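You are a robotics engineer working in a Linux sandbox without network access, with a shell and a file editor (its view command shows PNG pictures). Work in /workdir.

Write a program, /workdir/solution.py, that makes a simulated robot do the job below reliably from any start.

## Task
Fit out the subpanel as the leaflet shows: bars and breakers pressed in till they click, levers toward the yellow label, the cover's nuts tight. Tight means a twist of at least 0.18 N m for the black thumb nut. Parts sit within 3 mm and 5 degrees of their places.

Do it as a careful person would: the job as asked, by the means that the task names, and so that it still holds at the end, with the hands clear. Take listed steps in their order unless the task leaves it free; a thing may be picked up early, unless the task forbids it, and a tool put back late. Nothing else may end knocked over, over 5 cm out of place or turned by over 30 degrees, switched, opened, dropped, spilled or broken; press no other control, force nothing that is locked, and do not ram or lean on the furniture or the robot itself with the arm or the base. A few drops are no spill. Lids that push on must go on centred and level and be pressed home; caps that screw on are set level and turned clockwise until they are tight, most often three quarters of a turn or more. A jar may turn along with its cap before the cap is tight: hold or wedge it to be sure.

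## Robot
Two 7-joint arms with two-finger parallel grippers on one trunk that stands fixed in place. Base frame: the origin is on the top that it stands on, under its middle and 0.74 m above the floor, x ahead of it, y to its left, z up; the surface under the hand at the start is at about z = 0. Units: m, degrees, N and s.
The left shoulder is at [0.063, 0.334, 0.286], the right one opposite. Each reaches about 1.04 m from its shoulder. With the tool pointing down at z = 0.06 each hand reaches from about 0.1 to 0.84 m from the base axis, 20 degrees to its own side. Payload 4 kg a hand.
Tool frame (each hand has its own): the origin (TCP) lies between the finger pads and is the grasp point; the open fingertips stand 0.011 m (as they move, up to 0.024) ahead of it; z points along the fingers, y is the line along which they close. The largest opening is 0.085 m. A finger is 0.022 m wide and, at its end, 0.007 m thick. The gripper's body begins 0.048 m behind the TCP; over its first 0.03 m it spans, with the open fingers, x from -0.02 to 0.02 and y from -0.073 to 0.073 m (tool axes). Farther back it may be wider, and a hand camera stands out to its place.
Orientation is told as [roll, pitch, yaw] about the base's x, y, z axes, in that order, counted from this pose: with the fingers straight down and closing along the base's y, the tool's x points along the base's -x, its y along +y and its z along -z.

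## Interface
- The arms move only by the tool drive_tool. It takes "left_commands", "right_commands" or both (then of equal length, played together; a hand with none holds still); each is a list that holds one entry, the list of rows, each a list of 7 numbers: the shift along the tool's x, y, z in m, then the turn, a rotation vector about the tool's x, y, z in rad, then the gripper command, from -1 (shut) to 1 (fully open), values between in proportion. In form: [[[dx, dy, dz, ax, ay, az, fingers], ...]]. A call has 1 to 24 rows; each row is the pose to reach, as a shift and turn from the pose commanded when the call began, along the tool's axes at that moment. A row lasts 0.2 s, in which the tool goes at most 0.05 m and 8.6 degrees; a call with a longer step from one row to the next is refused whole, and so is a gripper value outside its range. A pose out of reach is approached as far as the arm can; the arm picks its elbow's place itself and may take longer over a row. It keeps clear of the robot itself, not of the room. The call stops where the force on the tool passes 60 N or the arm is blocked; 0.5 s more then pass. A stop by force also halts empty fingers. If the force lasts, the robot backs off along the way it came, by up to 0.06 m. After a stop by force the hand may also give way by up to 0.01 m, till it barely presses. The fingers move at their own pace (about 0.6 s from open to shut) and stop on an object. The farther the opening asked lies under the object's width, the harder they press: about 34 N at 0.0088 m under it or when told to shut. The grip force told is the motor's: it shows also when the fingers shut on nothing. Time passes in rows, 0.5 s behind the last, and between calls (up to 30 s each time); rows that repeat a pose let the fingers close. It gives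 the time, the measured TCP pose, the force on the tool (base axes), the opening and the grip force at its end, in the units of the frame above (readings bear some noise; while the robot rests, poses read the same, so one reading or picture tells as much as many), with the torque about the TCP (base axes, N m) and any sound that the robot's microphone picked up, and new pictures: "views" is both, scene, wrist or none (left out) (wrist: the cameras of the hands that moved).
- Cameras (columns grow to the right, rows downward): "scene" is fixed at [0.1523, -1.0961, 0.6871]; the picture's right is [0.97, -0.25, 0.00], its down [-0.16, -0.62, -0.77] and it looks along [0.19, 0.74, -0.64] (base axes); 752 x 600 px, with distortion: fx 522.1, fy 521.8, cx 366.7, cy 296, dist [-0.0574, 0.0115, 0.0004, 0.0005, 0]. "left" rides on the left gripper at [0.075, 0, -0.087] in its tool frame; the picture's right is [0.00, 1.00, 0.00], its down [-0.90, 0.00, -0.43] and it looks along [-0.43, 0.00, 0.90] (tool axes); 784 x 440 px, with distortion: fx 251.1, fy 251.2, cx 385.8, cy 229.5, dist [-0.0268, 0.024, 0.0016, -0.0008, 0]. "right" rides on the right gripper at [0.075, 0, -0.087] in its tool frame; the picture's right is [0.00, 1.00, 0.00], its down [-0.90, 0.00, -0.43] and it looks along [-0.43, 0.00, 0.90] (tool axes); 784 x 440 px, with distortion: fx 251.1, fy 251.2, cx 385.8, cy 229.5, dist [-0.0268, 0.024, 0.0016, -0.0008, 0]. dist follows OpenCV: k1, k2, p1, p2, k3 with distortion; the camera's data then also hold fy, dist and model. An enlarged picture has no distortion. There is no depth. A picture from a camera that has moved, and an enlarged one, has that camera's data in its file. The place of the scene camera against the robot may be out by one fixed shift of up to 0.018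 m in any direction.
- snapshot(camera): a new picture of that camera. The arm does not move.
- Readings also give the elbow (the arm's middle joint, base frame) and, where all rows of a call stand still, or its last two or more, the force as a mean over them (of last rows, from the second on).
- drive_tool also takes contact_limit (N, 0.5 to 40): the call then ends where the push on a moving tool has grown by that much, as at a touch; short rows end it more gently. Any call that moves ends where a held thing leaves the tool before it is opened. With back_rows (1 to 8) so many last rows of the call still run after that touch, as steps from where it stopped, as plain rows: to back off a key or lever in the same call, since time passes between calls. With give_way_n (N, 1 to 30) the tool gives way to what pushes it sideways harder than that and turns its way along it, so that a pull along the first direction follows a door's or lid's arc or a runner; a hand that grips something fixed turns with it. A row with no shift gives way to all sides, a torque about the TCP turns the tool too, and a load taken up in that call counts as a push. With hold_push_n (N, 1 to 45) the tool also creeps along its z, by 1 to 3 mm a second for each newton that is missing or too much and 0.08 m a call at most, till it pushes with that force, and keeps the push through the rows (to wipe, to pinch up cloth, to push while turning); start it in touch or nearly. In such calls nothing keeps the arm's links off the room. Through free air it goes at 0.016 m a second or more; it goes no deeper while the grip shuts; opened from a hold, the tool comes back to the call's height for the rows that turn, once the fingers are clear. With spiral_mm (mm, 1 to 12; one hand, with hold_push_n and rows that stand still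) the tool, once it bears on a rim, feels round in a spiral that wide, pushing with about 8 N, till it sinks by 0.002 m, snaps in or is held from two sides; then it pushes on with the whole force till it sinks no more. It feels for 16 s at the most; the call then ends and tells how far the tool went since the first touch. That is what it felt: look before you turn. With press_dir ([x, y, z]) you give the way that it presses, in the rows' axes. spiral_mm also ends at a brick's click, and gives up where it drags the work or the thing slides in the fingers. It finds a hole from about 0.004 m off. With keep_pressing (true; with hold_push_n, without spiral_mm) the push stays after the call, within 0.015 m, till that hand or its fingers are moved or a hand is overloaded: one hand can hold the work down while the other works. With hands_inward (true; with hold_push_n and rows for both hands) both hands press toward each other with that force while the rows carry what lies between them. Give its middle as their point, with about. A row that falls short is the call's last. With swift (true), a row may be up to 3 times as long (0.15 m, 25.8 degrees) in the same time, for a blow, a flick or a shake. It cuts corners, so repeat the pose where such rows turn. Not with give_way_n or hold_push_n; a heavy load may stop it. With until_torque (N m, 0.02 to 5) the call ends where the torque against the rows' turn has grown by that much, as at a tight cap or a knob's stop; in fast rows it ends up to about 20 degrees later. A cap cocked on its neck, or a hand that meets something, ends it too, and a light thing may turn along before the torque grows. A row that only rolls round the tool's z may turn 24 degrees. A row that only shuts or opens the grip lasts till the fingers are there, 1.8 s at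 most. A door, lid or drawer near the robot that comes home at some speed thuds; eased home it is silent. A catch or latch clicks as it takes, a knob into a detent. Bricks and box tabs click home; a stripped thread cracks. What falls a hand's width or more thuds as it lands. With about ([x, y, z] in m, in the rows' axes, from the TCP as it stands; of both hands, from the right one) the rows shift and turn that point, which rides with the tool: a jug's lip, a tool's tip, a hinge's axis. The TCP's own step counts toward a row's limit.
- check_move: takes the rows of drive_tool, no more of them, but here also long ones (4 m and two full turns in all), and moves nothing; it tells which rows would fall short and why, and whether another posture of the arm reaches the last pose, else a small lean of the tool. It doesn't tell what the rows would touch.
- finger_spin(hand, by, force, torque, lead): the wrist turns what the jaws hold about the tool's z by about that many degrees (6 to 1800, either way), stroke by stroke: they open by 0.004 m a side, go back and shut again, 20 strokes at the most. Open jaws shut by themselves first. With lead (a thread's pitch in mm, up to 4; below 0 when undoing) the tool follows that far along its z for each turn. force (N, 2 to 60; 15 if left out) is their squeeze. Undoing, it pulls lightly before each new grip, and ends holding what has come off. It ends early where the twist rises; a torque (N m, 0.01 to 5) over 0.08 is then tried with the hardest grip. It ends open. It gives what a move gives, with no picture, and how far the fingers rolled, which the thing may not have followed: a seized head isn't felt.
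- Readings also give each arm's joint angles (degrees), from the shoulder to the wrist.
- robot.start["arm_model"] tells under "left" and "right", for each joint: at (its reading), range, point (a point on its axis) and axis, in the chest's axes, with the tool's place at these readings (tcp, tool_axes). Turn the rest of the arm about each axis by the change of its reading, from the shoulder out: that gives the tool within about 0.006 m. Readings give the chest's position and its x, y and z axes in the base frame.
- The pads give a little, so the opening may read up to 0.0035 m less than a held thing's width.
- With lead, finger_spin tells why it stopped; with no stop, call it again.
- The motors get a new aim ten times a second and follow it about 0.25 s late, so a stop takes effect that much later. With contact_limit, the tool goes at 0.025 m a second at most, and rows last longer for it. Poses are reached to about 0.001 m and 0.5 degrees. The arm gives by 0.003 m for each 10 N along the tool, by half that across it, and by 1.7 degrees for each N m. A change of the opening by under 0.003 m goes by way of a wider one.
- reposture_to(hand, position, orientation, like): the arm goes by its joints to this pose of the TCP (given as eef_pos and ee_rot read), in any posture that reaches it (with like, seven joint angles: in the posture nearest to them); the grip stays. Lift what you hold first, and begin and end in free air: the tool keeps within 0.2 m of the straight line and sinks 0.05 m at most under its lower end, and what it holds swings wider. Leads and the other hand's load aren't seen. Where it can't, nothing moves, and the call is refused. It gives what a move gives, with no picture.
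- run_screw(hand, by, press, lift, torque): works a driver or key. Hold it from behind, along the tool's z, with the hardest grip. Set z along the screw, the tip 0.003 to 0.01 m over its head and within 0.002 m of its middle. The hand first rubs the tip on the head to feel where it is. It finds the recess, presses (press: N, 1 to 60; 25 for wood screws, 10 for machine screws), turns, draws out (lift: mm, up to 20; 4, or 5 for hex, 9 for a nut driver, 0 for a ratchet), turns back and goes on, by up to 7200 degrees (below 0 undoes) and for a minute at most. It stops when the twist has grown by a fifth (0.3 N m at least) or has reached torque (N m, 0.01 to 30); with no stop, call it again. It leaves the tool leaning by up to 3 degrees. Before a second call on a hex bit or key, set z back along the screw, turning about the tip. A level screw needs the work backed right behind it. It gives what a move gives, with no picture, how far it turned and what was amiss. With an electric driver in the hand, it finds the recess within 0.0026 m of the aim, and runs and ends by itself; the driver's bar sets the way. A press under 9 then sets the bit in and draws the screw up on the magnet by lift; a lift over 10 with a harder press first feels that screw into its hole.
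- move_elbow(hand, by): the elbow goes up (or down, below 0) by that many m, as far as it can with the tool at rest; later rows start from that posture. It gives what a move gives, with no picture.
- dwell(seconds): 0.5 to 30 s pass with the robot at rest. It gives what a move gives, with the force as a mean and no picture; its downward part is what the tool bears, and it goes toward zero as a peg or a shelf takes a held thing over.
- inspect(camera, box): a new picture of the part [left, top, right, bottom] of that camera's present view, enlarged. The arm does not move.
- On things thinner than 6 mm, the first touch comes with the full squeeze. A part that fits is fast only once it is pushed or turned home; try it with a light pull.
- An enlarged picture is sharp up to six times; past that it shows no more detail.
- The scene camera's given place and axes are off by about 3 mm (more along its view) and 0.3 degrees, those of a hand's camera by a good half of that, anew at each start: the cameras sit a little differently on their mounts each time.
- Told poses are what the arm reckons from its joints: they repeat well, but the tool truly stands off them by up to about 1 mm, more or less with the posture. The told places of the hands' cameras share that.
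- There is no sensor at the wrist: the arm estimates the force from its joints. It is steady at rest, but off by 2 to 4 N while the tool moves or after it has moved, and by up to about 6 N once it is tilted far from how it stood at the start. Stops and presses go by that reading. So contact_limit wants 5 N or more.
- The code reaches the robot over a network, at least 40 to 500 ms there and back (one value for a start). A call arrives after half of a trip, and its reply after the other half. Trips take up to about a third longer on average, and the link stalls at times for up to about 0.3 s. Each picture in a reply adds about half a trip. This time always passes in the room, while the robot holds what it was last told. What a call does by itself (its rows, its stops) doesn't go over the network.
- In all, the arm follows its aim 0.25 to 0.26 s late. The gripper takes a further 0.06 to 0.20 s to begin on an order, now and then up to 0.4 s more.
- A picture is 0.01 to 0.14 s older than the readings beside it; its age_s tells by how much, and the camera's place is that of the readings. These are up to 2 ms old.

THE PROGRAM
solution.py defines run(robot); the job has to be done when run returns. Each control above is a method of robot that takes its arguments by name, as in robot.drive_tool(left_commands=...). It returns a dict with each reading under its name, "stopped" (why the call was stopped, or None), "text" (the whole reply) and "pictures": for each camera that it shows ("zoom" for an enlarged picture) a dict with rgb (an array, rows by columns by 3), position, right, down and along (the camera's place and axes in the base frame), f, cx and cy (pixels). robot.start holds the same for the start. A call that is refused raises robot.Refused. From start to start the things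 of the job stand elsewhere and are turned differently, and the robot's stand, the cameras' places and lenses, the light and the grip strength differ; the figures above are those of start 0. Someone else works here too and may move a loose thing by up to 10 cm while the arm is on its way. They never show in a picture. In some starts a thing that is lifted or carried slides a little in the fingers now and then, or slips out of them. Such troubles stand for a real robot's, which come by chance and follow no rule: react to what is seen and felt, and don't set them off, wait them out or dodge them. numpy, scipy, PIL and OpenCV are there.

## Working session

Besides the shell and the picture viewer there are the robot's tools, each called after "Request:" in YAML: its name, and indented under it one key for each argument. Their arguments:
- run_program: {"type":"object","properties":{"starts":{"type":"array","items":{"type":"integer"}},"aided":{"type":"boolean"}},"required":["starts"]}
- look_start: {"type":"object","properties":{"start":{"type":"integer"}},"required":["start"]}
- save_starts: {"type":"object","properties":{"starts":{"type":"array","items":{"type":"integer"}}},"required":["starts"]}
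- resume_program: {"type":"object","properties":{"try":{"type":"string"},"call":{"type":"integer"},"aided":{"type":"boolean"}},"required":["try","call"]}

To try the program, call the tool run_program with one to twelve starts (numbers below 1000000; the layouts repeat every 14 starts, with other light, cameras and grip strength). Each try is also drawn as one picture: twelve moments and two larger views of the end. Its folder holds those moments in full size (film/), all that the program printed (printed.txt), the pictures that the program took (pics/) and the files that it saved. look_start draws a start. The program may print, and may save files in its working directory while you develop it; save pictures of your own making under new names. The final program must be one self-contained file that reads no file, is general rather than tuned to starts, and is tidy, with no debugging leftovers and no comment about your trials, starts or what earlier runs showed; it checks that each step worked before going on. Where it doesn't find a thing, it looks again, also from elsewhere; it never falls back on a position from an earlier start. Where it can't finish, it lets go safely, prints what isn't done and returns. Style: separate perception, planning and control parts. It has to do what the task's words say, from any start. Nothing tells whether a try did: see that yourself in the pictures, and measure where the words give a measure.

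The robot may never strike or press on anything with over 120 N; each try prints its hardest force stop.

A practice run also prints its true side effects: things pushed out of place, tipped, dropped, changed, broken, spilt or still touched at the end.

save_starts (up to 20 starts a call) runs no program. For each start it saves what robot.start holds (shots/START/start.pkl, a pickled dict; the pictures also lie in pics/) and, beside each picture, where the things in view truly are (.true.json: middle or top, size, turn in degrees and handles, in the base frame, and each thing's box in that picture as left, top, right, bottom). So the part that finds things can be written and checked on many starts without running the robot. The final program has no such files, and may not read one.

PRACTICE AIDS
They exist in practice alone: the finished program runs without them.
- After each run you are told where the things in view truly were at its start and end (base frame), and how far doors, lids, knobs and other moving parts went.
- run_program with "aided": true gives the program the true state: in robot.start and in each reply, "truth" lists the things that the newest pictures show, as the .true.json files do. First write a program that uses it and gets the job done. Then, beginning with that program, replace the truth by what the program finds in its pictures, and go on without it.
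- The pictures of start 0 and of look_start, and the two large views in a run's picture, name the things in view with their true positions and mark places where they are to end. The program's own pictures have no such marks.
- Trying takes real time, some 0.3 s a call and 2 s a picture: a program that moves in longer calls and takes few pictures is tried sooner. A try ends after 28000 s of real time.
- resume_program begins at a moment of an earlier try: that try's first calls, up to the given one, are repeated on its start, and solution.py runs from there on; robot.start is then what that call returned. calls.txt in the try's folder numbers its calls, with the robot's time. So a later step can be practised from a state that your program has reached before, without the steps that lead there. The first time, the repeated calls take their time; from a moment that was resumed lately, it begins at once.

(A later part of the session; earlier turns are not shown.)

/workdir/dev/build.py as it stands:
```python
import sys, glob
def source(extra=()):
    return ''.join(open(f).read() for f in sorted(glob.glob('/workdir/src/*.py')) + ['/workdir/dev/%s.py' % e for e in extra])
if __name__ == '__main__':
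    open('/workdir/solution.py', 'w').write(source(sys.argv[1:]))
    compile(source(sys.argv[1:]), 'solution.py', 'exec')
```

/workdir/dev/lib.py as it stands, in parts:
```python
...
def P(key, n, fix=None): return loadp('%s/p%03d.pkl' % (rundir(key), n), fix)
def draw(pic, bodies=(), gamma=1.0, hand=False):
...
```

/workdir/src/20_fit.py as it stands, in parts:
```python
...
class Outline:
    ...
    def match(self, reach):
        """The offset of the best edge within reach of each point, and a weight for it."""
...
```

```bash
cd /workdir/runs; for r in 031_start3 031_start14 031_start21; do echo "#### $r"; grep -v "^        " $r/printed.txt | cut -c1-190 | head -95; done | head -250
```

```text
#### 031_start3
  39 c22 housing [346.0 220.9 0.2 | 0.0 -0.1 89.3] 0.98 (6.2s)
  39 c22 leaflet [497.0 165.0 0.0 | 54.0 0.0 -90.0] 0.58 
  39 c22 find p6 
  39 c22 == green bar ('left', '[205.3 702.4 0.0 | 0.0 0.0 142.7]', 'seat', 'hold 0 cost 42') 
  93 c34 calib p9 [345.6 220.9 -0.5 | 0.0 -0.0 89.4] 0.95 fix [-0.4 -0.9  1.2] [-0.02 -0.07 -0.02] (1.4s)
  93 c34 label -1.00 
  93 c34 == green bar ('left', '[205.3 702.4 0.0 | 0.0 0.0 142.7]', 'seat', 'hold 0 cost 43') 
 102 c38    resting p10 [205.8 703.1 -1.1 | 0.0 0.0 142.7] d [0.0 -0.8 -1.1 | -0.0 0.0 0.0] 0.93 
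 110 c41    closer p11 [205.9 703.1 -0.9 | 0.0 0.0 142.7] d [-0.1 -0.0 0.1 | -0.0 0.0 0.0] 0.92 
 120 c47    picked w 9.2 (8.4) off [0.5 0.0 -0.2 | 0.0 0.0 0.0] 
green bar: it slipped out of the fingers
 129 c54 find p12 
solution.py:2103: UserWarning: Gimbal lock detected. Setting third angle to zero since it is not possible to uniquely determine all angles.
  s = say(r, *a, **k)
 129 c54 == green bar ('left', '[221.7 762.5 6.8 | 90.0 0.0 92.9]', 'relay [149.0 103.5 55.0 | 90.0 90.0 0.0]', 'hold 14 cost 92') (2.9s)
 142 c57    resting p13 [220.6 764.1 6.5 | 90.0 0.0 92.6] d [1.7 -0.3 -1.0 | 0.0 -0.4 -0.0] 0.61 
 150 c60    closer p14 [221.0 763.9 6.8 | 90.0 0.1 91.7] d [-0.2 0.3 0.4 | 0.0 -0.8 -0.1] 0.66 
 160 c66    picked w 24.0 (24.0) off [0.1 0.0 0.3 | 0.0 0.0 0.0] 
 171 c71    held p15 [1.2 -1.3 0.2 | 0.1 0.1 -0.2] 0.75 
 182 c75      drive_tool 6 stopped: stopped in row 8 (left hand): the force on the tool changed by as much | heard: None | F [-0.5, -0.3, 0.9] z 100.4 w 24.0 
 184 c77 == green bar ('left', '[149.0 103.5 55.0 | 90.0 90.0 0.0]', 'relay [365.0 -16.5 0.0 | 0.0 0.0 30.0]', 'hold 14 cost 79') (2.0s)
 197 c81    resting p16 [150.7 105.9 53.9 | 174.6 90.0 83.8] d [1.1 1.7 -2.4 | 0.9 0.0 0.0] 0.94 
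 204 c84    closer p17 [150.7 105.4 54.4 | 175.3 89.9 84.7] d [-0.4 0.0 0.5 | -0.2 0.0 0.0] 0.85 
 214 c89    picked w 14.0 (14.0) off [0.4 -0.0 0.4 | 0.0 0.0 0.0] 
 223 c93    held p18 [0.7 -0.2 0.1 | -0.0 0.4 -0.0] 0.93 
 233 c97      drive_tool 6 stopped: stopped in row 9 (left hand): the force on the tool changed by as much | heard: None | F [-0.4, -0.2, -0.1] z 29.5 w 14.0 
 237 c99 == green bar ('left', '[365.0 -16.5 0.0 | 0.0 0.0 30.0]', 'seat', 'hold 0 cost 33') 
 242 c102    resting p19 [363.6 -17.1 -0.4 | -0.0 0.0 30.2] d [-1.5 0.1 -0.4 | -0.0 0.0 0.2] 0.94 
 250 c105    closer p20 [337.1 -47.2 -0.4 | -0.0 0.0 33.4] d [-38.1 -12.7 -0.0 | -0.0 -0.0 3.2] 0.00 
 254 c108 find p21 
green bar: it is not where it was
 254 c108 == green bar ('left', '[425.9 -16.0 -0.7 | -0.0 -0.0 30.7]', 'seat', 'hold 0 cost 32') 
 257 c111    resting p22 [425.5 -16.2 -0.3 | -0.0 -0.0 30.7] d [-0.4 0.1 0.5 | 0.0 0.0 -0.0] 0.93 
 264 c114    closer p23 [425.6 -16.1 -0.5 | -0.0 0.0 30.7] d [0.1 -0.0 -0.2 | 0.0 0.0 -0.0] 0.93 
 275 c120    picked w 8.9 (8.4) off [0.0 0.0 -0.2 | 0.0 0.0 0.0] 
 279 c123    held p24 [0.2 0.0 0.1 | -0.0 0.3 0.0] 0.81 
 279 c123    housing p24 [-0.3 0.1 -0.4 | -0.0 -0.0 0.0] 0.93 
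 287 c128    held p25 [0.4 0.3 0.0 | -0.0 0.3 -0.1] 0.78 
 287 c128    housing p25 [-0.2 0.2 0.5 | 0.0 0.0 -0.1] 0.79 
 293 c132      drive_tool 8 stopped: stopped in row 7 (left hand): the force on the tool changed by as much | heard: None | F [0.0, -1.7, 0.3] z 73.7 w 8.9 
 295 c133      drive_tool 16 stopped: stopped in row 6 (left hand): the force on the tool changed by as much | heard: snap | F [-1.2, 1.3, 1.5] z 72.7 w 8.9 
 295 c133    press True at [-0.1 -0.3 0.2 | -0.0 -0.4 0.2] 
 298 c136    housing p26 [-0.0 -0.2 -0.3 | -0.0 0.0 0.0] 0.96 
 298 c136    seat look p26 0.92 
 298 c136    in seat p26 [-0.0 -0.0 0.1 | -0.1 -0.6 0.0] 
 298 c136 == white bar ('left', '[190.1 -13.9 1.8 | 0.0 0.0 160.5]', 'seat', 'hold 0 cost 19') 
 305 c139    resting p27 [189.7 -14.5 0.6 | 0.0 0.0 160.5] d [0.1 0.7 -1.2 | -0.0 0.0 0.1] 0.95 
 312 c142    closer p28 [189.7 -14.6 0.2 | 0.0 -0.0 160.5] d [-0.0 0.1 -0.4 | 0.0 -0.0 -0.0] 0.89 
 320 c146    picked w 8.9 (8.4) off [0.1 0.0 -0.1 | 0.0 0.0 0.0] (1.1s)
white bar: it slipped out of the fingers
 330 c153 find p29 
 330 c153 == white bar ('left', '[211.6 50.1 1.1 | 0.0 0.0 138.4]', 'relay [167.0 55.5 0.0 | 0.0 0.0 90.0]', 'hold 4 cost 55') (7.9s)
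 359 c156    resting p30 [210.7 50.8 -1.4 | 0.0 0.0 138.4] d [1.1 0.1 -2.4 | -0.0 0.0 -0.0] 0.53 (3.9s)
 370 c159    closer p31 [212.2 52.5 -1.6 | 0.0 0.0 138.3] d [0.0 -2.3 -0.2 | 0.0 -0.0 -0.0] 0.46 
 377 c163      drive_tool 7 stopped: stopped in row 10 (left hand): the force on the tool changed by as muc | heard: None | F [1.2, -0.6, 1.0] z 35.9 w 22.4 
white bar: the fingers met something
 380 c164 == white bar ('left', '[212.2 52.5 -1.6 | 0.0 0.0 138.3]', 'relay [167.0 55.5 0.0 | 0.0 0.0 120.0]', 'hold 8 cost 58') (8.8s)
 391 c167    resting p32 [207.1 58.3 7.0 | 0.0 0.0 137.0] d [7.6 -0.9 8.6 | -0.0 -0.0 -1.4] 0.51 (4.3s)
 391 c168    resting p33 [217.3 49.7 7.4 | 0.0 0.0 135.8] d [-13.3 -0.7 0.4 | -0.0 0.0 -1.2] 0.50 (3.8s)
white bar: it has been moved
 391 c168 == white bar ('left', '[217.3 49.7 7.4 | 0.0 0.0 135.8]', 'relay [338.0 -16.5 0.0 | 0.0 0.0 180.0]', 'hold 2 cost 33') (5.5s)
 407 c171    resting p34 [217.2 48.7 8.4 | -0.0 0.0 137.0] d [-0.6 0.8 1.0 | -0.0 0.0 1.2] 0.67 (4.1s)
 418 c174    closer p35 [227.3 40.5 15.8 | -0.0 0.0 136.9] d [-13.1 -0.9 7.4 | -0.0 -0.0 -0.1] 0.58 
white bar: it has been moved
 421 c175 == white bar ('left', '[227.3 40.5 15.8 | -0.0 0.0 136.9]', 'seat', 'hold 0 cost 22') 
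 424 c178    resting p36 [213.3 51.8 -1.3 | -0.0 0.0 136.9] d [18.0 1.3 -17.1 | 0.0 0.0 0.0] 0.56 (4.7s)
 424 c179    resting p37 [213.3 51.7 -1.1 | -0.0 0.0 136.9] d [-0.1 0.1 0.2 | 0.0 -0.0 -0.0] 0.53 (4.5s)
white bar: it lies otherwise than it seemed
 424 c179 == white bar ('left', '[213.3 51.7 -1.1 | -0.0 0.0 136.9]', 'relay [167.0 55.5 0.0 | 0.0 0.0 120.0]', 'hold 8 cost 58') (9.4s)
 444 c182    resting p38 [242.3 25.5 6.7 | 0.0 0.0 137.1] d [-39.1 -0.8 7.8 | 0.0 -0.0 0.2] 0.50 (4.6s)
 444 c183    resting p39 [253.4 13.1 68.8 | -87.3 90.0 49.6] d [-16.6 1.6 62.1 | -79.5 90.0 -79.7] 0.58 (3.7s)
white bar: it has been moved
 444 c183 == white bar ('right', '[253.4 13.1 68.8 | -87.3 90.0 49.6]', 'relay [338.0 -16.5 0.0 | 0.0 0.0 180.0]', 'hold 14 cost 70') (2.6s)
 483 c195 calib p42 [345.2 221.1 -0.5 | -0.0 0.0 -90.6] 0.92 fix [-0.6  0.9 -2.3] [-0.17  0.06  0.08] (1.5s)
 483 c195 == white bar ('right', '[253.4 13.1 68.8 | -87.3 90.0 49.6]', 'relay [338.0 -16.5 0.0 | 0.0 0.0 150.0]', 'hold 14 cost 52') (1.6s)
 490 c198    resting p43 [230.7 -17.9 68.4 | -91.5 90.0 28.1] d [0.4 38.1 -4.6 | 17.2 0.0 -0.0] 0.16 (4.4s)
 496 c200 find p44 
white bar: it is not where it was
 496 c200 == white bar ('right', '[369.4 -138.9 2.6 | 0.0 -0.0 91.8]', 'seat', 'hold 0 cost 14') 
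 516 c203    resting p45 [388.7 -147.4 2.0 | -0.0 0.0 91.9] d [-9.2 -19.0 -0.6 | -0.0 0.0 0.0] 0.34 (4.1s)
 521 c205 find p46 
white bar: it is not where it was
 521 c205 == white bar ('right', '[440.2 -147.5 9.0 | 90.0 0.0 -88.2]', 'relay [431.0 -25.5 55.0 | -180.0 90.0 0.0]', 'hold 16 cost 79') (5.2s)
 544 c208    resting p47 [431.9 -140.5 2.1 | 0.0 -0.0 91.8] d [-7.3 -6.9 8.1 | 90.0 0.0 180.0] 0.54 (4.4s)
 544 c209    resting p48 [431.9 -140.4 2.2 | -0.0 0.0 -88.2] d [-0.1 -0.0 0.1 | -0.0 0.0 -0.0] 0.53 (4.7s)
white bar: it lies otherwise than it seemed
Stopped, as the white bar could not be fitted. Not done: white bar, green breaker, red breaker, yellow breaker, blue breaker, red breaker, blue breaker, yellow breaker, grommet, grommet, cov
#### 031_start14
  48 c23 housing [356.8 -305.6 -2.9 | 0.0 -0.1 108.0] 1.00 (6.5s)
  48 c23 leaflet [571.6 -208.7 0.0 | 54.0 0.0 -86.0] 0.54 
  48 c23 find p6 
  48 c23 == green bar ('right', '[317.6 14.2 4.5 | 0.0 -0.0 0.5]', 'seat', 'hold 0 cost 44') 
 104 c35 calib p9 [356.7 -306.1 -0.5 | -0.0 -0.0 108.1] 0.96 fix [ 0.6  0.6 -1.9] [ 0.01 -0.12 -0.12] (1.5s)
 104 c35 label -1.00 
 104 c35 == green bar ('left', '[317.6 14.2 4.5 | 0.0 -0.0 0.5]', 'seat', 'hold 0 cost 40') 
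 138 c46 calib p12 [355.2 -306.2 -0.5 | 0.0 -0.0 -72.1] 0.96 fix [ 1.6 -0.8  2.9] [-0.15  0.18 -0.06] (1.2s)
 150 c49    resting p13 [321.3 13.8 3.4 | 0.0 0.0 0.7] d [3.7 -0.5 -1.1 | 0.0 0.0 0.2] 0.95 
 157 c52    closer p14 [321.3 13.8 2.9 | 0.0 0.0 0.7] d [0.0 0.0 -0.5 | 0.0 0.0 -0.0] 0.95 
 168 c58    picked w 8.8 (8.4) off [-0.7 0.0 -0.8 | 0.0 0.0 0.0] 
green bar: it slipped out of the fingers
 178 c65 find p15 
solution.py:2103: UserWarning: Gimbal lock detected. Setting third angle to zero since it is not possible to uniquely determine all angles.
  s = say(r, *a, **k)
 178 c65 == green bar ('left', '[321.4 2.0 8.7 | 90.0 0.0 1.3]', 'relay [329.0 -103.5 55.0 | -90.0 90.0 0.0]', 'hold 16 cost 81') (6.0s)
 193 c68    resting p16 [323.4 1.2 9.9 | 90.0 0.0 1.9] d [2.0 1.2 0.9 | 0.0 0.5 -0.0] 0.62 
 200 c71    closer p17 [323.8 1.2 11.2 | 90.0 0.0 1.9] d [0.4 1.3 -0.0 | 0.0 0.0 -0.0] 0.60 
 206 c75      drive_tool 7 stopped: stopped in row 12 (left hand): the force on the tool changed by as muc | heard: None | F [-0.7, -2.5, -1.7] z 37.8 w 36.4 
green bar: the fingers met something
 209 c76 == green bar ('left', '[323.8 1.2 11.2 | 90.0 0.0 1.9]', 'relay [323.0 -101.9 55.0 | -60.0 90.0 0.0]', 'hold 16 cost 79') (7.8s)
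 219 c79    resting p18 [323.4 1.0 10.0 | 90.0 -0.0 1.8] d [-0.4 -1.2 0.2 | -0.0 -0.0 0.0] 0.67 (3.0s)
 229 c82    closer p19 [323.7 1.0 10.7 | 90.0 -0.0 1.8] d [0.4 0.7 -0.0 | 0.0 -0.0 0.0] 0.64 
green bar: it slipped out of the fingers
 250 c91 find p20 
 250 c91 == green bar ('left', '[335.5 33.7 8.5 | 90.0 -0.0 3.9]', 'relay [329.0 -103.5 55.0 | -90.0 90.0 0.0]', 'hold 14 cost 82') (7.9s)
 272 c94    resting p21 [337.9 35.3 10.2 | 90.0 -0.0 4.3] d [2.5 1.7 -1.4 | -0.0 0.5 0.0] 0.64 
 279 c97    closer p22 [336.3 34.8 12.1 | 90.0 0.1 4.3] d [-1.7 1.9 0.4 | -0.0 -0.1 -0.1] 0.74 
 290 c103    picked w 23.9 (24.0) off [-0.1 0.0 -0.2 | 0.0 0.0 0.0] 
 290 c103     REFUSED reposture_to was refused: it found no way there; nothing moved [89.44163507285953, 33.09432386599507, 0.0, 109.24074861091735, 65.21966520382446, 60.892962578352225, -1
 302 c107    held p23 [1.1 -0.5 0.2 | 0.0 0.4 -0.3] 0.73 
 313 c111      drive_tool 6 stopped: stopped in row 8 (left hand): the force on the tool changed by as much | heard: None | F [-1.3, -1.4, -0.3] z 73.0 w 23.9 
 316 c113 == green bar ('left', '[329.0 -103.5 55.0 | -90.0 90.0 0.0]', 'relay [275.0 -91.5 0.0 | 0.0 0.0 0.0]', 'hold 14 cost 55') (1.8s)
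 329 c117    resting p24 [327.2 -105.3 55.4 | 160.0 90.0 -109.7] d [-0.4 1.8 -1.8 | -0.3 0.0 0.0] 0.88 
 337 c120    closer p25 [327.1 -106.2 54.2 | -125.9 89.9 -36.6] d [1.1 0.1 -0.9 | 1.0 0.1 -0.1] 0.92 
 348 c126    picked w 14.0 (14.0) off [-0.4 0.0 -0.3 | 0.0 0.0 0.0] (1.1s)
 358 c130    held p26 [1.0 0.5 0.2 | 0.1 -0.0 -0.1] 0.94 
 369 c134      drive_tool 6 stopped: stopped in row 10 (left hand): the force on the tool changed by as muc | heard: None | F [-0.4, -1.4, -2.6] z 28.6 w 14.0 
 373 c136 == green bar ('left', '[275.0 -91.5 0.0 | 0.0 0.0 0.0]', 'seat', 'hold 0 cost 8') 
 379 c139    resting p27 [272.4 -92.1 -0.3 | -0.0 0.0 0.0] d [-2.6 -0.6 -0.3 | -0.0 0.0 0.0] 0.94 
 386 c142    closer p28 [272.4 -92.1 -0.5 | -0.0 0.0 0.0] d [0.1 -0.0 -0.2 | -0.0 -0.0 0.0] 0.93 
 397 c148    picked w 8.8 (8.4) off [0.0 0.0 -0.0 | 0.0 0.0 0.0] 
 402 c151    held p29 [0.5 0.4 0.1 | 0.0 0.4 -0.2] 0.86 
 402 c151    housing p29 [0.2 -0.1 0.2 | 0.0 0.0 -0.1] 0.98 
 411 c156    held p30 [0.7 0.3 -0.1 | 0.2 0.4 -0.2] 0.83 
 411 c156    housing p30 [0.4 -0.0 0.3 | 0.0 -0.0 -0.0] 0.82 
 418 c160      drive_tool 8 stopped: stopped in row 11 (left hand): the force on the tool changed by as muc | heard: snap | F [0.1, -0.9, -1.7] z 72.9 w 8.8 
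 418 c160    press True at [-0.0 -0.1 0.1 | 0.0 -0.3 -0.2] 
 422 c163    housing p31 [-0.1 -0.1 -0.2 | 0.0 -0.0 0.1] 0.94 
 422 c163    seat look p31 0.91 
 422 c163    in seat p31 [-0.1 -0.0 0.3 | 0.1 -0.0 -0.4] 
 422 c163 == white bar ('right', '[370.9 -666.3 3.7 | -0.0 -0.0 4.1]', 'seat', 'hold 0 cost 27') 
 437 c169    resting p32 [369.0 -667.3 6.9 | -0.0 0.0 4.1] d [-1.9 -0.9 3.2 | -0.0 0.0 0.0] 0.94 
 445 c172    closer p33 [370.0 -667.4 5.1 | -0.0 0.0 4.1] d [0.9 -0.1 -1.9 | 0.0 0.0 -0.0] 0.90 
 456 c178    picked w 8.8 (8.4) off [-0.4 0.0 -0.5 | 0.0 0.0 0.0] (1.4s)
white bar: it slipped out of the fingers
 465 c185 find p34 
 465 c185 == white bar ('right', '[243.0 -717.3 2.2 | 0.0 0.0 93.6]', 'seat', 'hold 0 cost 18') 
 489 c188    resting p35 [227.2 -722.1 2.1 | -0.0 -0.0 94.1] d [-3.9 16.1 -0.1 | -0.0 -0.0 0.5] 0.65 (4.3s)
 489 c189    resting p36 [227.2 -722.2 2.1 | -0.0 -0.0 94.1] d [-0.0 -0.0 -0.0 | 0.0 -0.0 -0.0] 0.66 
 501 c192    closer p37 [227.0 -730.2 2.1 | -0.0 -0.0 94.1] d [-8.0 0.8 -0.0 | 0.0 -0.0 0.0] 0.55 
white bar: it has been moved
 504 c193 == white bar ('right', '[227.0 -730.2 2.1 | -0.0 -0.0 94.1]', 'seat', 'hold 0 cost 13') 
 507 c196    resting p38 [226.5 -722.6 2.1 | -0.0 -0.0 94.2] d [7.6 -0.1 0.0 | -0.0 -0.0 0.0] 0.63 (3.4s)
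 517 c199    closer p39 [226.4 -722.7 2.2 | 0.0 -0.0 94.1] d [-0.1 0.1 0.1 | 0.0 -0.0 -0.0] 0.63 
white bar: the fingers did not close on it as they should
 532 c208 find p40 
 532 c208 == white bar ('right', '[371.8 -660.4 4.0 | -0.0 -0.0 -3.5]', 'seat', 'hold 0 cost 13') 
 552 c211    resting p41 [372.1 -657.9 2.5 | -0.0 -0.0 -3.5] d [0.1 2.5 -1.5 | -0.0 -0.0 0.0] 0.53 (3.5s)
 562 c214    closer p42 [372.1 -658.1 2.5 | -0.0 -0.0 -3.4] d [0.0 -0.2 -0.0 | 0.0 0.0 0.0] 0.51 
white bar: the fingers did not close on it as they should
 576 c222 find p43 
 576 c222 == white bar ('right', '[372.3 -658.0 1.9 | -0.0 -0.0 -3.4]', 'seat', 'hold 0 cost 19') 
 599 c225    resting p44 [371.8 -658.5 2.9 | -0.0 -0.0 -3.5] d [-0.5 -0.5 1.0 | -0.0 -0.0 -0.1] 0.53 (4.4s)
 611 c228    closer p45 [370.7 -659.6 5.0 | -0.0 0.0 -4.7] d [-1.1 -1.1 2.1 | -0.0 0.0 -1.3] 0.47 
white bar: the fingers did not close on it as they should
 626 c238 find p46 
 626 c238 == white bar ('right', '[372.4 -658.9 2.4 | -0.0 -0.0 -3.4]', 'seat', 'hold 0 cost 36') 
 646 c241    resting p47 [371.7 -658.6 2.9 | -0.0 -0.0 -3.5] d [-0.7 0.3 0.5 | -0.0 -0.0 -0.1] 0.53 (4.3s)
 657 c244    closer p48 [371.7 -658.6 2.7 | -0.0 -0.0 -3.5] d [-0.0 -0.1 -0.2 | -0.0 -0.0 -0.0] 0.51 
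white bar: the fingers did not close on it as they should
 671 c252 find p49 
 671 c252 == white bar ('right', '[372.4 -658.7 2.4 | -0.0 -0.0 -3.4]', 'seat', 'hold 0 cost 44') 
 696 c255    resting p50 [372.2 -658.1 2.8 | -0.0 0.0 -3.5] d [-0.2 0.6 0.4 | 0.0 0.0 -0.1] 0.53 (4.3s)
 707 c258    closer p51 [372.2 -658.1 2.7 | -0.0 -0.0 -3.5] d [-0.1 0.0 -0.0 | 0.0 -0.0 -0.0] 0.51 
white bar: the fingers did not close on it as they should
 723 c268 find p52 
 723 c268 == white bar ('right', '[372.4 -657.7 2.0 | -0.0 -0.0 -3.4]', 'seat', 'hold 0 cost 61') 
 740 c271    resting p53 [371.9 -660.2 2.8 | 0.0 0.0 -3.6] d [-0.3 -2.5 0.8 | 0.0 0.0 -0.2] 0.53 (3.8s)
 750 c274    closer p54 [372.1 -658.1 2.6 | 0.0 0.0 -3.5] d [0.0 2.1 -0.2 | 0.0 0.0 0.2] 0.51 
white bar: the fingers did not close on it as they should
 764 c282 find p55 
 764 c282 == white bar ('right', '[372.4 -657.8 2.1 | -0.0 0.0 -3.4]', 'seat', 'hold 0 cost 69') 
 788 c285    resting p56 [371.8 -658.6 3.1 | -0.0 -0.0 -3.5] d [-0.6 -0.8 1.0 | -0.0 -0.0 -0.1] 0.53 (3.1s)
 798 c288    closer p57 [371.8 -658.6 2.8 | -0.0 -0.0 -3.5] d [0.0 -0.0 -0.3 | 0.0 -0.0 -0.0] 0.51 
#### 031_start21
  41 c23 housing [325.9 124.1 -0.4 | 0.3 0.1 10.9] 0.98 (6.6s)
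  41 c23 leaflet [562.7 111.4 0.0 | 54.0 0.0 -82.0] 0.72 
  41 c23 find p6 
  41 c23 == green bar ('left', '[333.7 459.6 3.2 | 0.0 -0.0 -7.5]', 'seat', 'hold 0 cost 49') 
  96 c35 calib p9 [327.4 125.2 -0.5 | 0.0 0.0 10.8] 0.96 fix [ 0.3 -2.4  1. ] [-0.12  0.11  0.13] (1.4s)
  96 c35 label -1.00 
  96 c35 == green bar ('left', '[333.7 459.6 3.2 | 0.0 -0.0 -7.5]', 'seat', 'hold 0 cost 34') 
 104 c39    resting p10 [335.1 461.6 3.4 | 0.0 -0.0 -7.5] d [1.1 2.1 0.2 | 0.0 0.0 0.0] 0.96 
 111 c42    closer p11 [335.2 461.6 3.6 | 0.0 -0.0 -7.5] d [0.0 0.0 0.1 | 0.0 -0.0 -0.0] 0.93 
 122 c48    picked w 8.7 (8.4) off [-0.2 0.0 0.4 | 0.0 0.0 0.0] 
 125 c50      drive_tool  stopped: None | heard: thud | F [1.3, 1.4, 0.1] z 138.4 w 40.0 
green bar: it slipped out of the fingers
 131 c55 find p12 
 131 c55 == green bar ('left', '[333.4 447.5 7.4 | 90.0 -0.0 -7.9]', 'relay [413.0 320.9 7.0 | 90.0 0.0 30.0]', 'hold 5 cost 68') (12.8s)
 154 c58    resting p13 [332.8 447.8 9.4 | 90.0 0.0 -7.6] d [-0.7 2.0 -0.3 | 0.0 0.3 -0.0] 0.67 
 161 c61    closer p14 [333.0 448.4 9.6 | 90.0 -0.0 -7.7] d [0.1 0.2 -0.6 | -0.0 -0.2 0.0] 0.63 
 172 c67    picked w 23.9 (24.0) off [0.8 0.0 -0.7 | 0.0 0.0 0.0] 
 176 c70    held p15 [-0.1 0.5 0.0 | 0.0 0.4 0.3] 0.59 
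 185 c74      drive_tool 6 stopped: stopped in row 6 (left hand): the force on the tool changed by as much | heard: None | F [-1.5, 0.7, -0.4] z 34.6 w 23.9 
solution.py:2103: UserWarning: Gimbal lock detected. Setting third angle to zero since it is not possible to uniquely determine all angles.
  s = say(r, *a, **k)
 190 c76 == green bar ('right', '[413.0 320.9 7.0 | 90.0 0.0 30.0]', 'relay [362.0 -30.1 55.0 | 120.0 90.0 0.0]', 'hold 14 cost 98') (4.7s)
 219 c88 calib p18 [327.2 125.8 -0.5 | -0.0 -0.0 -169.0] 0.96 fix [-0.3  1.   0.4] [-0.16 -0.09 -0.21] (1.3s)
 219 c88 == green bar ('left', '[413.0 320.9 7.0 | 90.0 0.0 30.0]', 'relay [422.0 301.5 55.0 | 0.0 -90.0 0.0]', 'hold 16 cost 95') (6.6s)
 241 c94    resting p19 [412.4 320.9 5.3 | 90.0 -0.0 30.1] d [-0.5 -1.7 -0.3 | -0.0 0.1 0.0] 0.66 
 249 c97    closer p20 [417.4 323.2 10.5 | 90.0 -0.1 29.9] d [5.5 5.2 0.5 | 0.0 -0.2 0.0] 0.66 
 259 c103      drive_tool  stopped: stopped in row 9 (left hand): the held thing left the tool; the comman | heard: None | F [-3.4, -1.9, 1.9] z 150.1 w 0.0 
green bar: it slipped out of the fingers
 264 c107 find p21 
 264 c107 == green bar ('right', '[414.5 326.1 8.3 | 90.0 -0.0 31.5]', 'relay [362.0 -30.1 55.0 | 120.0 90.0 0.0]', 'hold 14 cost 88') (4.9s)
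 290 c114    resting p22 [409.5 323.1 10.9 | 90.0 0.0 32.3] d [-5.9 2.6 -0.1 | -0.0 0.8 -0.0] 0.81 
 297 c117    closer p23 [412.7 324.8 7.1 | 90.0 0.1 31.9] d [3.6 -3.8 0.2 | 0.0 -0.3 -0.0] 0.71 
 308 c123    picked w 23.9 (24.0) off [0.1 0.0 0.2 | 0.0 0.0 0.0] (1.2s)
 315 c127    held p24 [-0.3 -1.6 -0.5 | 0.0 1.1 -0.3] 0.78 
 325 c131      drive_tool 6 stopped: stopped in row 9 (right hand): the force on the tool changed by as muc | heard: None | F [1.0, -0.3, -2.2] z 42.1 w 23.9 
 329 c133 == green bar ('left', '[362.0 -30.1 55.0 | 120.0 90.0 0.0]', 'relay [311.0 292.5 0.0 | 0.0 0.0 -150.0]', 'hold 14 cost 58') (1.7s)
 352 c140    resting p25 [362.4 -29.2 57.8 | 2.1 89.9 -117.6] d [-2.8 -0.1 -0.9 | -0.3 -0.1 0.0] 0.75 
 359 c143    closer p26 [362.5 -29.1 55.5 | 30.3 90.0 -89.5] d [2.2 0.0 -0.2 | 0.0 0.0 0.0] 0.78 
 370 c149    picked w 14.0 (14.0) off [0.9 0.0 0.0 | 0.0 0.0 0.0] (1.1s)
 379 c153    held p27 [-1.3 -0.5 0.1 | -0.1 0.5 0.2] 0.84 
 390 c157      drive_tool 6 stopped: stopped in row 7 (left hand): the force on the tool changed by as much | heard: None | F [-3.3, -0.8, 2.1] z 30.2 w 14.0 
 393 c159 == green bar ('right', '[311.0 292.5 0.0 | 0.0 0.0 -150.0]', 'seat', 'hold 0 cost 19') 
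 407 c165    resting p28 [310.2 292.8 -0.4 | 0.0 0.0 -150.1] d [0.5 -0.6 -0.4 | 0.0 0.0 -0.1] 0.94 
 414 c168    closer p29 [310.3 292.7 -0.1 | 0.0 0.0 -150.1] d [-0.1 0.1 0.3 | 0.0 0.0 0.0] 0.94 
 425 c174    picked w 8.7 (8.4) off [0.4 0.0 0.2 | 0.0 0.0 0.0] (1.3s)
 428 c177    held p30 [0.1 -0.1 0.0 | 0.0 0.2 -0.1] 0.79 
 428 c177    housing p30 [-0.3 0.3 0.1 | 0.0 -0.0 0.1] 0.91 
 437 c182    held p31 [-0.0 0.1 -0.1 | 0.1 0.2 -0.1] 0.85 
 437 c182    housing p31 [-0.2 0.4 0.1 | 0.0 0.0 -0.1] 0.87 
 443 c186      drive_tool 8 stopped: stopped in row 10 (right hand): the force on the tool changed by as mu | heard: snap | F [-0.2, 1.2, 0.6] z 73.1 w 8.7 
 443 c186    press True at [0.1 0.0 0.3 | 0.0 0.4 -0.1] 
 447 c189    housing p32 [0.1 -0.2 -0.1 | 0.0 -0.0 0.1] 0.94 
 447 c189    seat look p32 0.93 
 447 c189    in seat p32 [0.0 0.0 0.2 | 0.2 0.6 -0.0] 
 447 c189 == white bar ('right', '[442.9 -94.2 2.3 | -0.0 -0.0 2.3]', 'seat', 'hold 0 cost 4') 
 452 c192    resting p33 [444.7 -90.9 1.1 | 0.0 -0.0 2.6] d [1.9 3.3 -1.2 | 0.0 -0.0 0.3] 0.90 
 459 c195    closer p34 [444.8 -91.0 1.0 | 0.0 -0.1 2.5] d [0.1 -0.2 -0.1 | 0.0 -0.0 -0.1] 0.85 
 469 c201    picked w 8.7 (8.4) off [0.9 0.0 -0.3 | 0.0 0.0 0.0] (1.3s)
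 473 c203      drive_tool  stopped: None | heard: thud | F [0.7, 0.0, 0.0] z 137.3 w 40.0 
white bar: it slipped out of the fingers
 479 c208 find p35 
 479 c208 == white bar ('right', '[459.4 -234.9 2.2 | 0.0 -0.0 80.4]', 'seat', 'hold 0 cost 11') 
 501 c211    resting p36 [468.5 -240.2 2.5 | 0.0 -0.0 83.6] d [-3.7 -9.9 0.2 | 0.0 -0.0 3.2] 0.46 (2.8s)
 501 c212    resting p37 [462.2 -248.2 8.8 | 90.0 -0.0 83.4] d [-8.7 5.4 6.3 | 90.0 0.0 -0.1] 0.53 (3.6s)
white bar: it has been moved
```

```bash
cd /workdir/dev; cat mont.py | head -30; cat v5.py | head -30; cat > v21.py <<'E'
from lib import *
ims = []
for key, ns in (('031_start3', (13, 29, 30, 31)), ('031_start14', (16, 17, 34, 41)), ('031_start21', (19, 35, 36, 37))):
    for n in ns: ims.append(draw(P(key, n)))
rows = [np.hstack([cv2.resize(i, (588, 330), interpolation=cv2.INTER_AREA) for i in ims[k:k+3]]) for k in range(0, 12, 3)]
cv2.imwrite('/tmp/a.png', np.vstack(rows))
E
python3 v21.py
```

```text
import sys, cv2, numpy as np
def mont(files, out, cols=2, size=(784, 443)):
    ims = []
    for f in files:
        im = cv2.imread(f) if isinstance(f, str) else f
        s = min(size[0] / im.shape[1], size[1] / im.shape[0])
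        im = cv2.resize(im, None, fx=s, fy=s, interpolation=cv2.INTER_AREA) if abs(s - 1) > 0.01 else im[:size[1], :size[0]]
        c = np.zeros((size[1], size[0], 3), np.uint8); c[:im.shape[0], :im.shape[1]] = im[:size[1], :size[0]]
        if isinstance(f, str): cv2.putText(c, f.split('/')[-1][:-4], (3, 14), 0, 0.5, (255, 0, 255), 1)
        ims.append(c)
    while len(ims) % cols: ims.append(np.zeros_like(ims[0]))
    cv2.imwrite(out, np.vstack([np.hstack(ims[i:i + cols]) for i in range(0, len(ims), cols)]))
if __name__ == '__main__':
    cols = int(sys.argv[2]); w = 1568 // cols
    mont(sys.argv[3:], sys.argv[1], cols, (min(w, 784), min(w, 784) * 443 // 784))
from lib import *
def load(key, n):
    f='%s/p%03d.pkl' % (rundir(key), n); d=pickle.load(open(f,'rb')); p=loadp(f); s=d['state']
    T=Table(); T.housing=Thing(HOUSING,s['housing']); T.leaflet=Thing(LEAFLET,s['leaflet']); T.span=s['span']
    for kind,o in STEPS[:s['done']]: T.housing.shape=T.housing.shape.joined(kind.shape,np.array(o)*MM)
    T.parts=[Thing(globals()[k].shape,q,globals()[k]) for k,q in s['parts']]
    return p,T,s
if __name__=='__main__':
  for n in (85,86,88,89):
    p,T,s=load('029_start72',n); part=[t for t in T.parts if t.kind is NUT][0]; others=T.bodies([part])
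    px=p.project(carry(part.pose,NUT.patches.mean(0)))
    print(n, fmt(part.pose))
    for rest in NUT.rests:
        t=part_on_ray(p,NUT,px,[rest],others); print('   ', fmt(t.pose), '%.2f col %.2f'%(t.score, colour_agreement(p,NUT,t.pose,others)))
    flip=part.pose@shift(z=14.25*MM)@turn('y',180)@shift(z=-14.25*MM)
    t=seen_again(p,Thing(NUT.shape,flip,NUT),others); print('  flip', fmt(t.pose), '%.2f col %.2f'%(t.score, colour_agreement(p,NUT,t.pose,others)))
```

View /tmp/a.png

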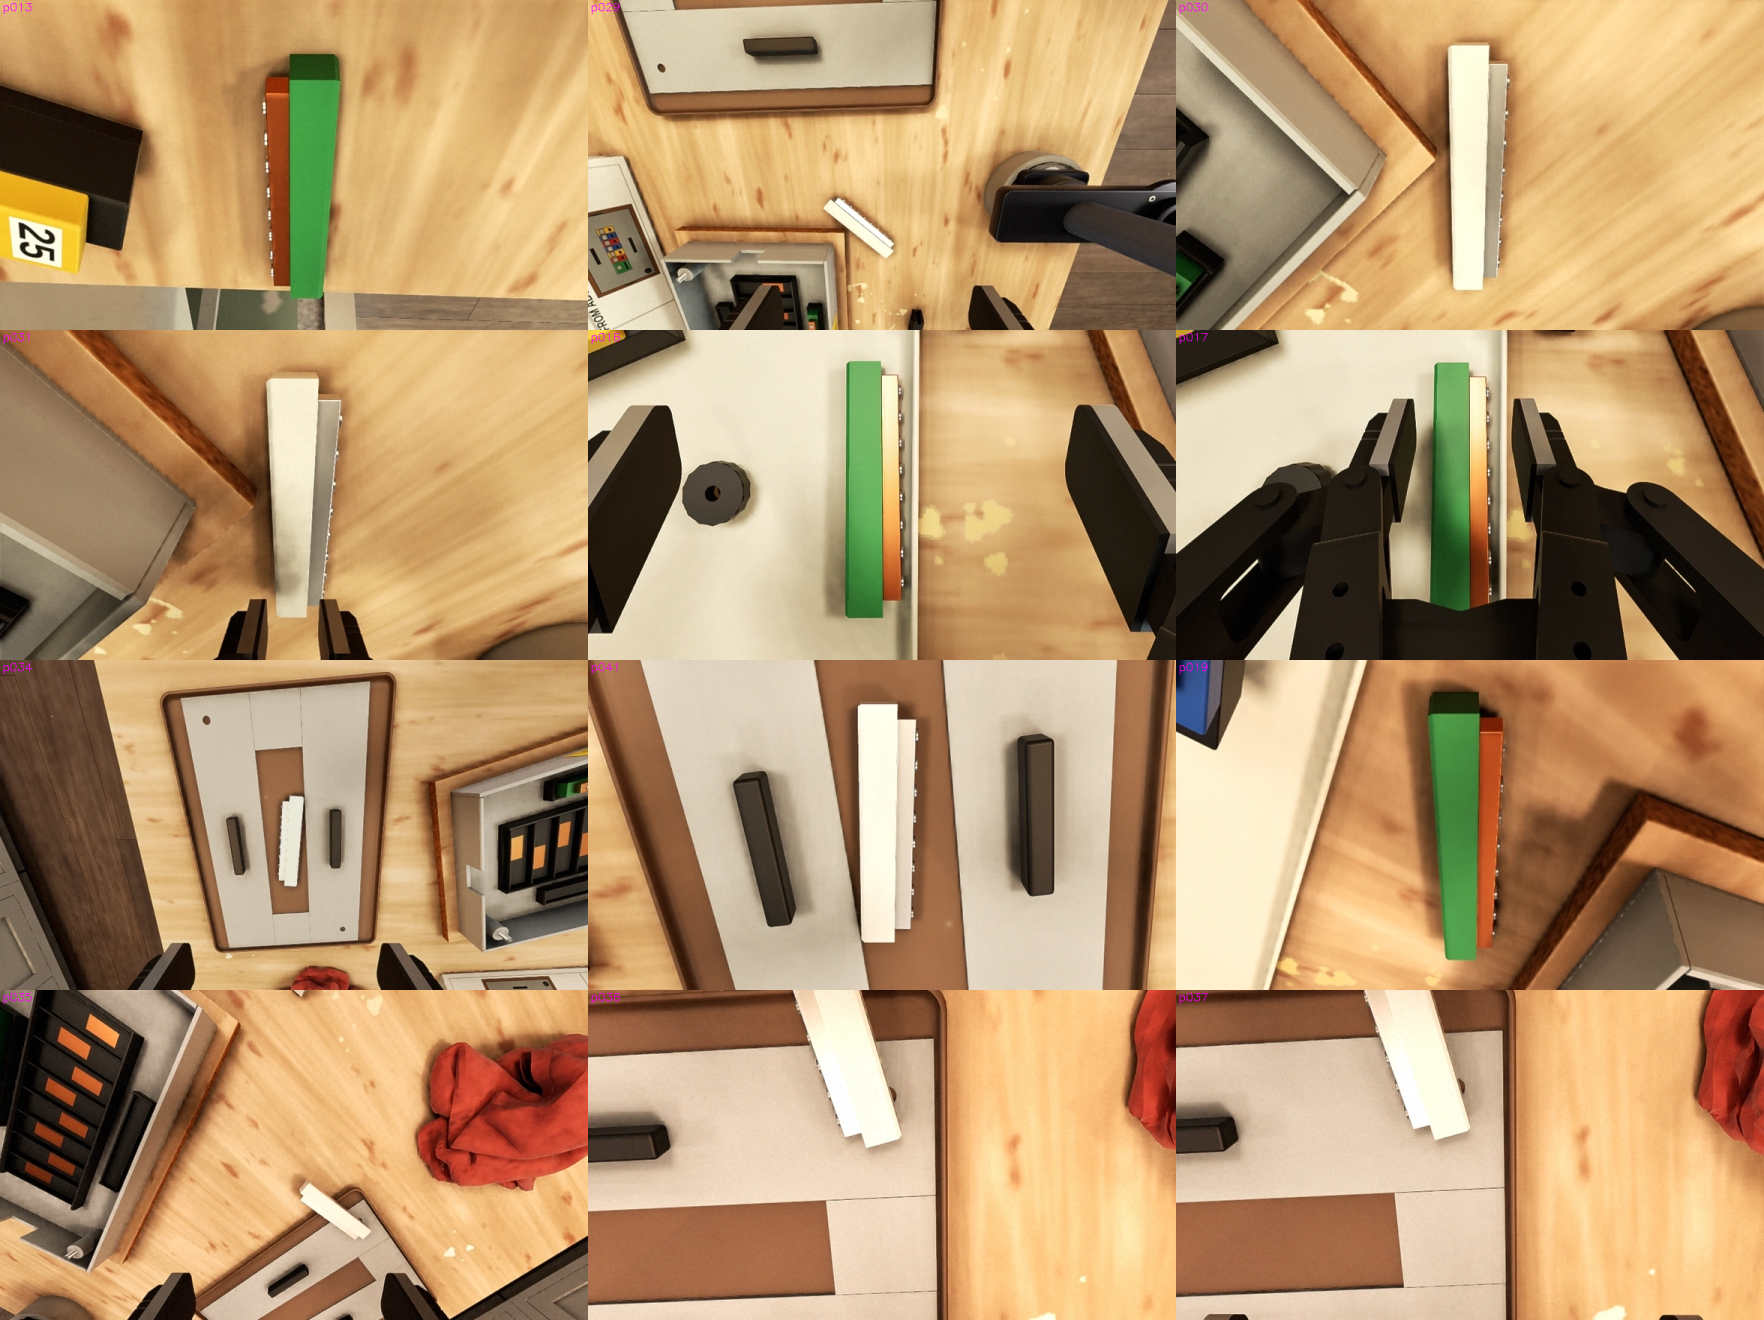

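```bash
cd /workdir/runs; grep -n -B5 -A6 "slipped" 029_start78/printed.txt | cut -c1-200; grep -c "picked" 02[4-9]*/printed.txt 030*/printed.txt | tr '\n' ' '; echo; grep -H "left the tool" 0[12]*/printed.txt 030*/printed.txt | cut -c1-200; python3 - <<'E'
import glob,re
for f in sorted(glob.glob('/workdir/runs/0[23]*/printed.txt')):
    if '031' in f: continue
    t0=None
    for l in open(f):
        m=re.match(r'\s*(\d+) c\d+\s+(picked|held p\d+) (.*)',l)
        if not m: continue
        if m[2]=='picked': t0=int(m[1]); k=0; continue
        v=re.match(r'\[(\S+) (\S+) (\S+) \| (\S+) (\S+) (\S+)\] (\S+)',m[3])
        if v and t0:
            k+=1; x,y,z,a,b,c,s=map(float,v.groups())
            if (abs(x)>2 or abs(z)>2 or abs(b)>2.5) and k<3: print(f.split('/')[-2], int(m[1])-t0, k, m[3].strip())
E
```

```text
117- 536 c247    in seat p47 [-0.0 -0.0 -0.6 | -0.0 -0.1 -0.1] 
118- 536 c247 == blue breaker ('left', '[389.7 551.8 1.6 | -0.0 -0.0 -87.5]', 'seat', 'hold 0 cost 22') 
119- 542 c250    resting p48 [391.4 550.2 2.2 | 0.0 -0.1 -87.6] d [1.6 1.7 0.7 | 0.0 -0.1 -0.1] 0.90 
120- 549 c253    resting p49 [391.3 550.2 2.9 | 0.0 -0.2 -87.6] d [0.0 -0.1 0.6 | 0.0 -0.2 0.0] 0.93 
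121- 561 c259      drive_tool  stopped: stopped in row 9 (left hand): the held thing left the tool; the comman | heard: None | F [0.0, -0.5, 1.8] z 175.6 w 0.0 
122:blue breaker: it slipped out of the fingers
123- 564 c262 find p50  
124- 572 c265 find p51  
125- 584 c268 find p52  
126- 591 c271 find p53  
127- 602 c274 find p54  
128- 610 c277 find p55  
024_start56/printed.txt:14 024_start58/printed.txt:17 024_start59/printed.txt:20 024_start60/printed.txt:26 024_start62/printed.txt:19 024_start63/printed.txt:23 024_start68/printed.txt:17 025_start56/printed.txt:2 025_start59/printed.txt:2 026_start58/printed.txt:0 027_start58/printed.txt:0 028_start56/printed.txt:3 028_start60/printed.txt:3 029_start71/printed.txt:14 029_start72/printed.txt:17 029_start74/printed.txt:18 029_start75/printed.txt:17 029_start76/printed.txt:15 029_start77/printed.txt:18 029_start78/printed.txt:18 030_start73/printed.txt:24 030_start79/printed.txt:17 030_start80/printed.txt:14 030_start81/printed.txt:18 030_start82/printed.txt:17 030_start83/printed.txt:16 030_start84/printed.txt:14 030_start86/printed.txt:18 
029_start78/printed.txt: 561 c259      drive_tool  stopped: stopped in row 9 (left hand): the held thing left the tool; the comman | heard: None | F [0.0, -0.5, 1.8] z 175.6 w 0.0 
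030_start73/printed.txt: 335 c184      drive_tool  stopped: stopped in row 9 (left hand): the held thing left the tool; the comman | heard: None | F [1.6, 1.9, 0.0] z 183.1 w 0.0 
030_start73/printed.txt: 483 c260      drive_tool  stopped: stopped in row 1 (left hand): the held thing left the tool; the comman | heard: thud | F [1.3, 1.8, 0.3] z 193.7 w 0.0 
030_start73/printed.txt:1229 c644      drive_tool 7 stopped: stopped in row 16 (left hand): the held thing left the tool; the comma | heard: thud | F [0.9, 2.2, 1.3] z 96.6 w 0.0 
023_start44 11 2 [-0.8 -0.2 2.4 | 0.1 0.5 0.1] 0.93
023_start55 5 1 [1.2 0.4 -2.7 | -0.1 1.7 0.1] 0.73
024_start56 4 1 [-1.2 -0.9 2.9 | 0.2 1.0 0.2] 0.84
024_start56 13 2 [-1.2 -0.9 2.8 | 0.2 0.7 0.3] 0.78
024_start56 6 1 [0.6 -0.7 12.0 | -0.0 -1.5 -0.1] 0.85
024_start56 15 2 [0.5 -0.9 12.6 | -0.0 -1.3 -0.1] 0.85
024_start56 14 2 [-0.2 -1.0 2.2 | -0.0 0.3 -0.1] 0.92
024_start56 5 1 [-1.9 -0.6 6.1 | 0.2 1.0 -0.0] 0.95
024_start56 13 2 [-1.7 -0.8 5.9 | 0.1 1.3 -0.1] 0.93
024_start58 3 1 [-0.8 -0.5 2.4 | 0.0 -0.0 0.2] 0.80
024_start59 5 1 [-0.2 0.3 2.5 | -0.0 -0.5 -0.1] 0.92
024_start59 13 2 [-0.2 0.1 2.3 | 0.0 -0.0 -0.1] 0.92
024_start59 19 2 [-0.8 -0.0 2.1 | 0.1 1.0 0.3] 0.83
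024_start59 3 1 [-1.1 0.3 2.3 | -0.1 -1.9 -0.0] 0.85
024_start59 7 2 [-1.0 0.3 2.4 | -0.1 -1.8 -0.0] 0.87
024_start59 9 2 [-1.5 0.4 0.7 | -0.1 2.6 -0.0] 0.87
024_start60 9 2 [-2.2 0.7 5.0 | -0.2 -2.9 -0.1] 0.56
024_start60 8 2 [-3.4 0.6 2.5 | -0.1 2.9 -0.0] 0.53
024_start60 3 1 [-0.6 0.5 2.4 | -0.1 -2.8 -0.0] 0.87
024_start60 9 2 [-1.0 0.7 2.3 | -0.2 -3.0 -0.0] 0.61
024_start62 11 2 [-1.9 0.5 2.6 | -0.1 0.2 -0.0] 0.54
024_start62 11 2 [-3.3 0.3 2.6 | -0.1 3.0 -0.0] 0.58
024_start62 11 2 [-4.7 0.3 2.5 | -0.1 5.9 -0.0] 0.54
024_start63 10 1 [-0.5 0.3 2.5 | -0.1 -0.3 0.1] 0.87
024_start63 19 2 [-0.5 0.1 2.1 | -0.1 -0.0 0.2] 0.92
024_start63 8 2 [0.3 0.2 2.5 | -0.0 -5.8 -0.0] 0.53
024_start63 2 1 [-1.0 0.2 2.7 | -0.1 -0.8 -0.0] 0.80
024_start63 8 2 [-1.0 0.1 2.7 | -0.0 -0.8 -0.0] 0.54
024_start63 8 2 [-2.9 0.0 2.5 | -0.0 2.9 -0.0] 0.53
024_start63 8 2 [-3.3 0.2 2.5 | -0.1 2.1 -0.0] 0.50
024_start63 2 1 [-1.1 0.2 2.6 | -0.1 -0.9 -0.0] 0.78
024_start63 6 2 [-1.1 0.2 2.6 | -0.0 -1.0 -0.0] 0.54
024_start68 12 2 [0.2 0.2 2.1 | -0.1 0.8 0.0] 0.93
024_start68 14 2 [0.6 -0.0 2.4 | 0.0 0.3 -0.3] 0.89
025_start56 11 2 [-0.8 -1.0 6.0 | 0.2 0.4 0.0] 0.90
028_start56 7 1 [1.8 -0.1 -0.5 | 0.0 -9.5 0.0] 0.66
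028_start56 11 2 [1.3 -0.1 -0.5 | 0.0 -8.6 0.0] 0.68
028_start60 7 1 [-2.4 0.0 0.2 | -0.1 0.2 0.1] 0.89
028_start60 13 2 [-2.8 -0.2 0.3 | -0.1 0.3 0.0] 0.88
028_start60 5 1 [0.7 0.7 -0.1 | -0.2 -5.4 0.0] 0.86
028_start60 12 2 [1.1 0.9 -0.1 | -0.2 -5.3 0.0] 0.86
029_start75 7 1 [0.2 0.5 3.9 | -0.0 0.3 -0.1] 0.84
029_start75 16 2 [0.3 0.3 3.8 | 0.0 0.2 -0.2] 0.85
029_start75 6 1 [0.5 0.5 4.4 | -0.1 -0.5 -0.3] 0.85
029_start75 15 2 [0.3 0.2 4.3 | -0.0 -0.4 -0.3] 0.89
029_start75 18 2 [0.5 -0.4 7.4 | 0.0 -0.7 0.1] 0.88
029_start76 3 1 [0.2 -0.8 6.3 | 0.1 -0.7 -0.2] 0.90
029_start76 13 2 [0.5 -0.6 6.4 | 0.1 -0.7 -0.3] 0.84
029_start76 13 1 [0.6 -0.6 7.6 | 0.2 -0.7 -0.3] 0.87
029_start76 23 2 [0.8 -0.8 7.7 | 0.2 -0.7 -0.4] 0.84
029_start78 7 1 [3.0 -0.8 3.4 | 0.0 -3.3 0.0] 0.92
029_start78 7 1 [2.1 0.4 3.1 | -0.1 -3.0 -0.1] 0.93
029_start78 16 2 [1.7 0.5 3.1 | -0.1 -3.1 -0.3] 0.84
030_start73 7 1 [-0.1 0.2 3.0 | -0.0 0.1 -0.1] 0.84
030_start73 15 2 [-0.2 0.3 3.0 | -0.1 0.2 -0.1] 0.84
030_start73 2 1 [-3.3 -0.4 2.6 | 0.1 7.4 0.0] 0.79
030_start73 9 1 [0.7 0.4 2.5 | -0.0 -5.8 0.2] 0.83
030_start80 18 2 [0.7 0.3 2.1 | -0.0 0.7 0.2] 0.93
030_start80 22 2 [0.3 0.7 2.1 | -0.0 0.5 0.0] 0.92
030_start83 6 1 [-0.3 0.7 2.1 | -0.0 0.1 -0.0] 0.90
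030_start83 15 2 [-0.3 0.8 2.2 | 0.0 0.1 -0.0] 0.92
030_start84 13 2 [-0.9 0.4 2.1 | -0.1 1.1 0.2] 0.96
030_start86 4 1 [1.0 0.5 6.4 | -0.1 -0.9 -0.0] 0.91
030_start86 12 2 [0.7 -0.3 6.5 | -0.0 -0.8 -0.0] 0.95
030_start86 8 1 [1.0 -0.6 4.6 | 0.1 -1.0 -0.2] 0.86
030_start86 17 2 [0.9 -0.9 4.4 | 0.1 -0.9 -0.2] 0.86
```

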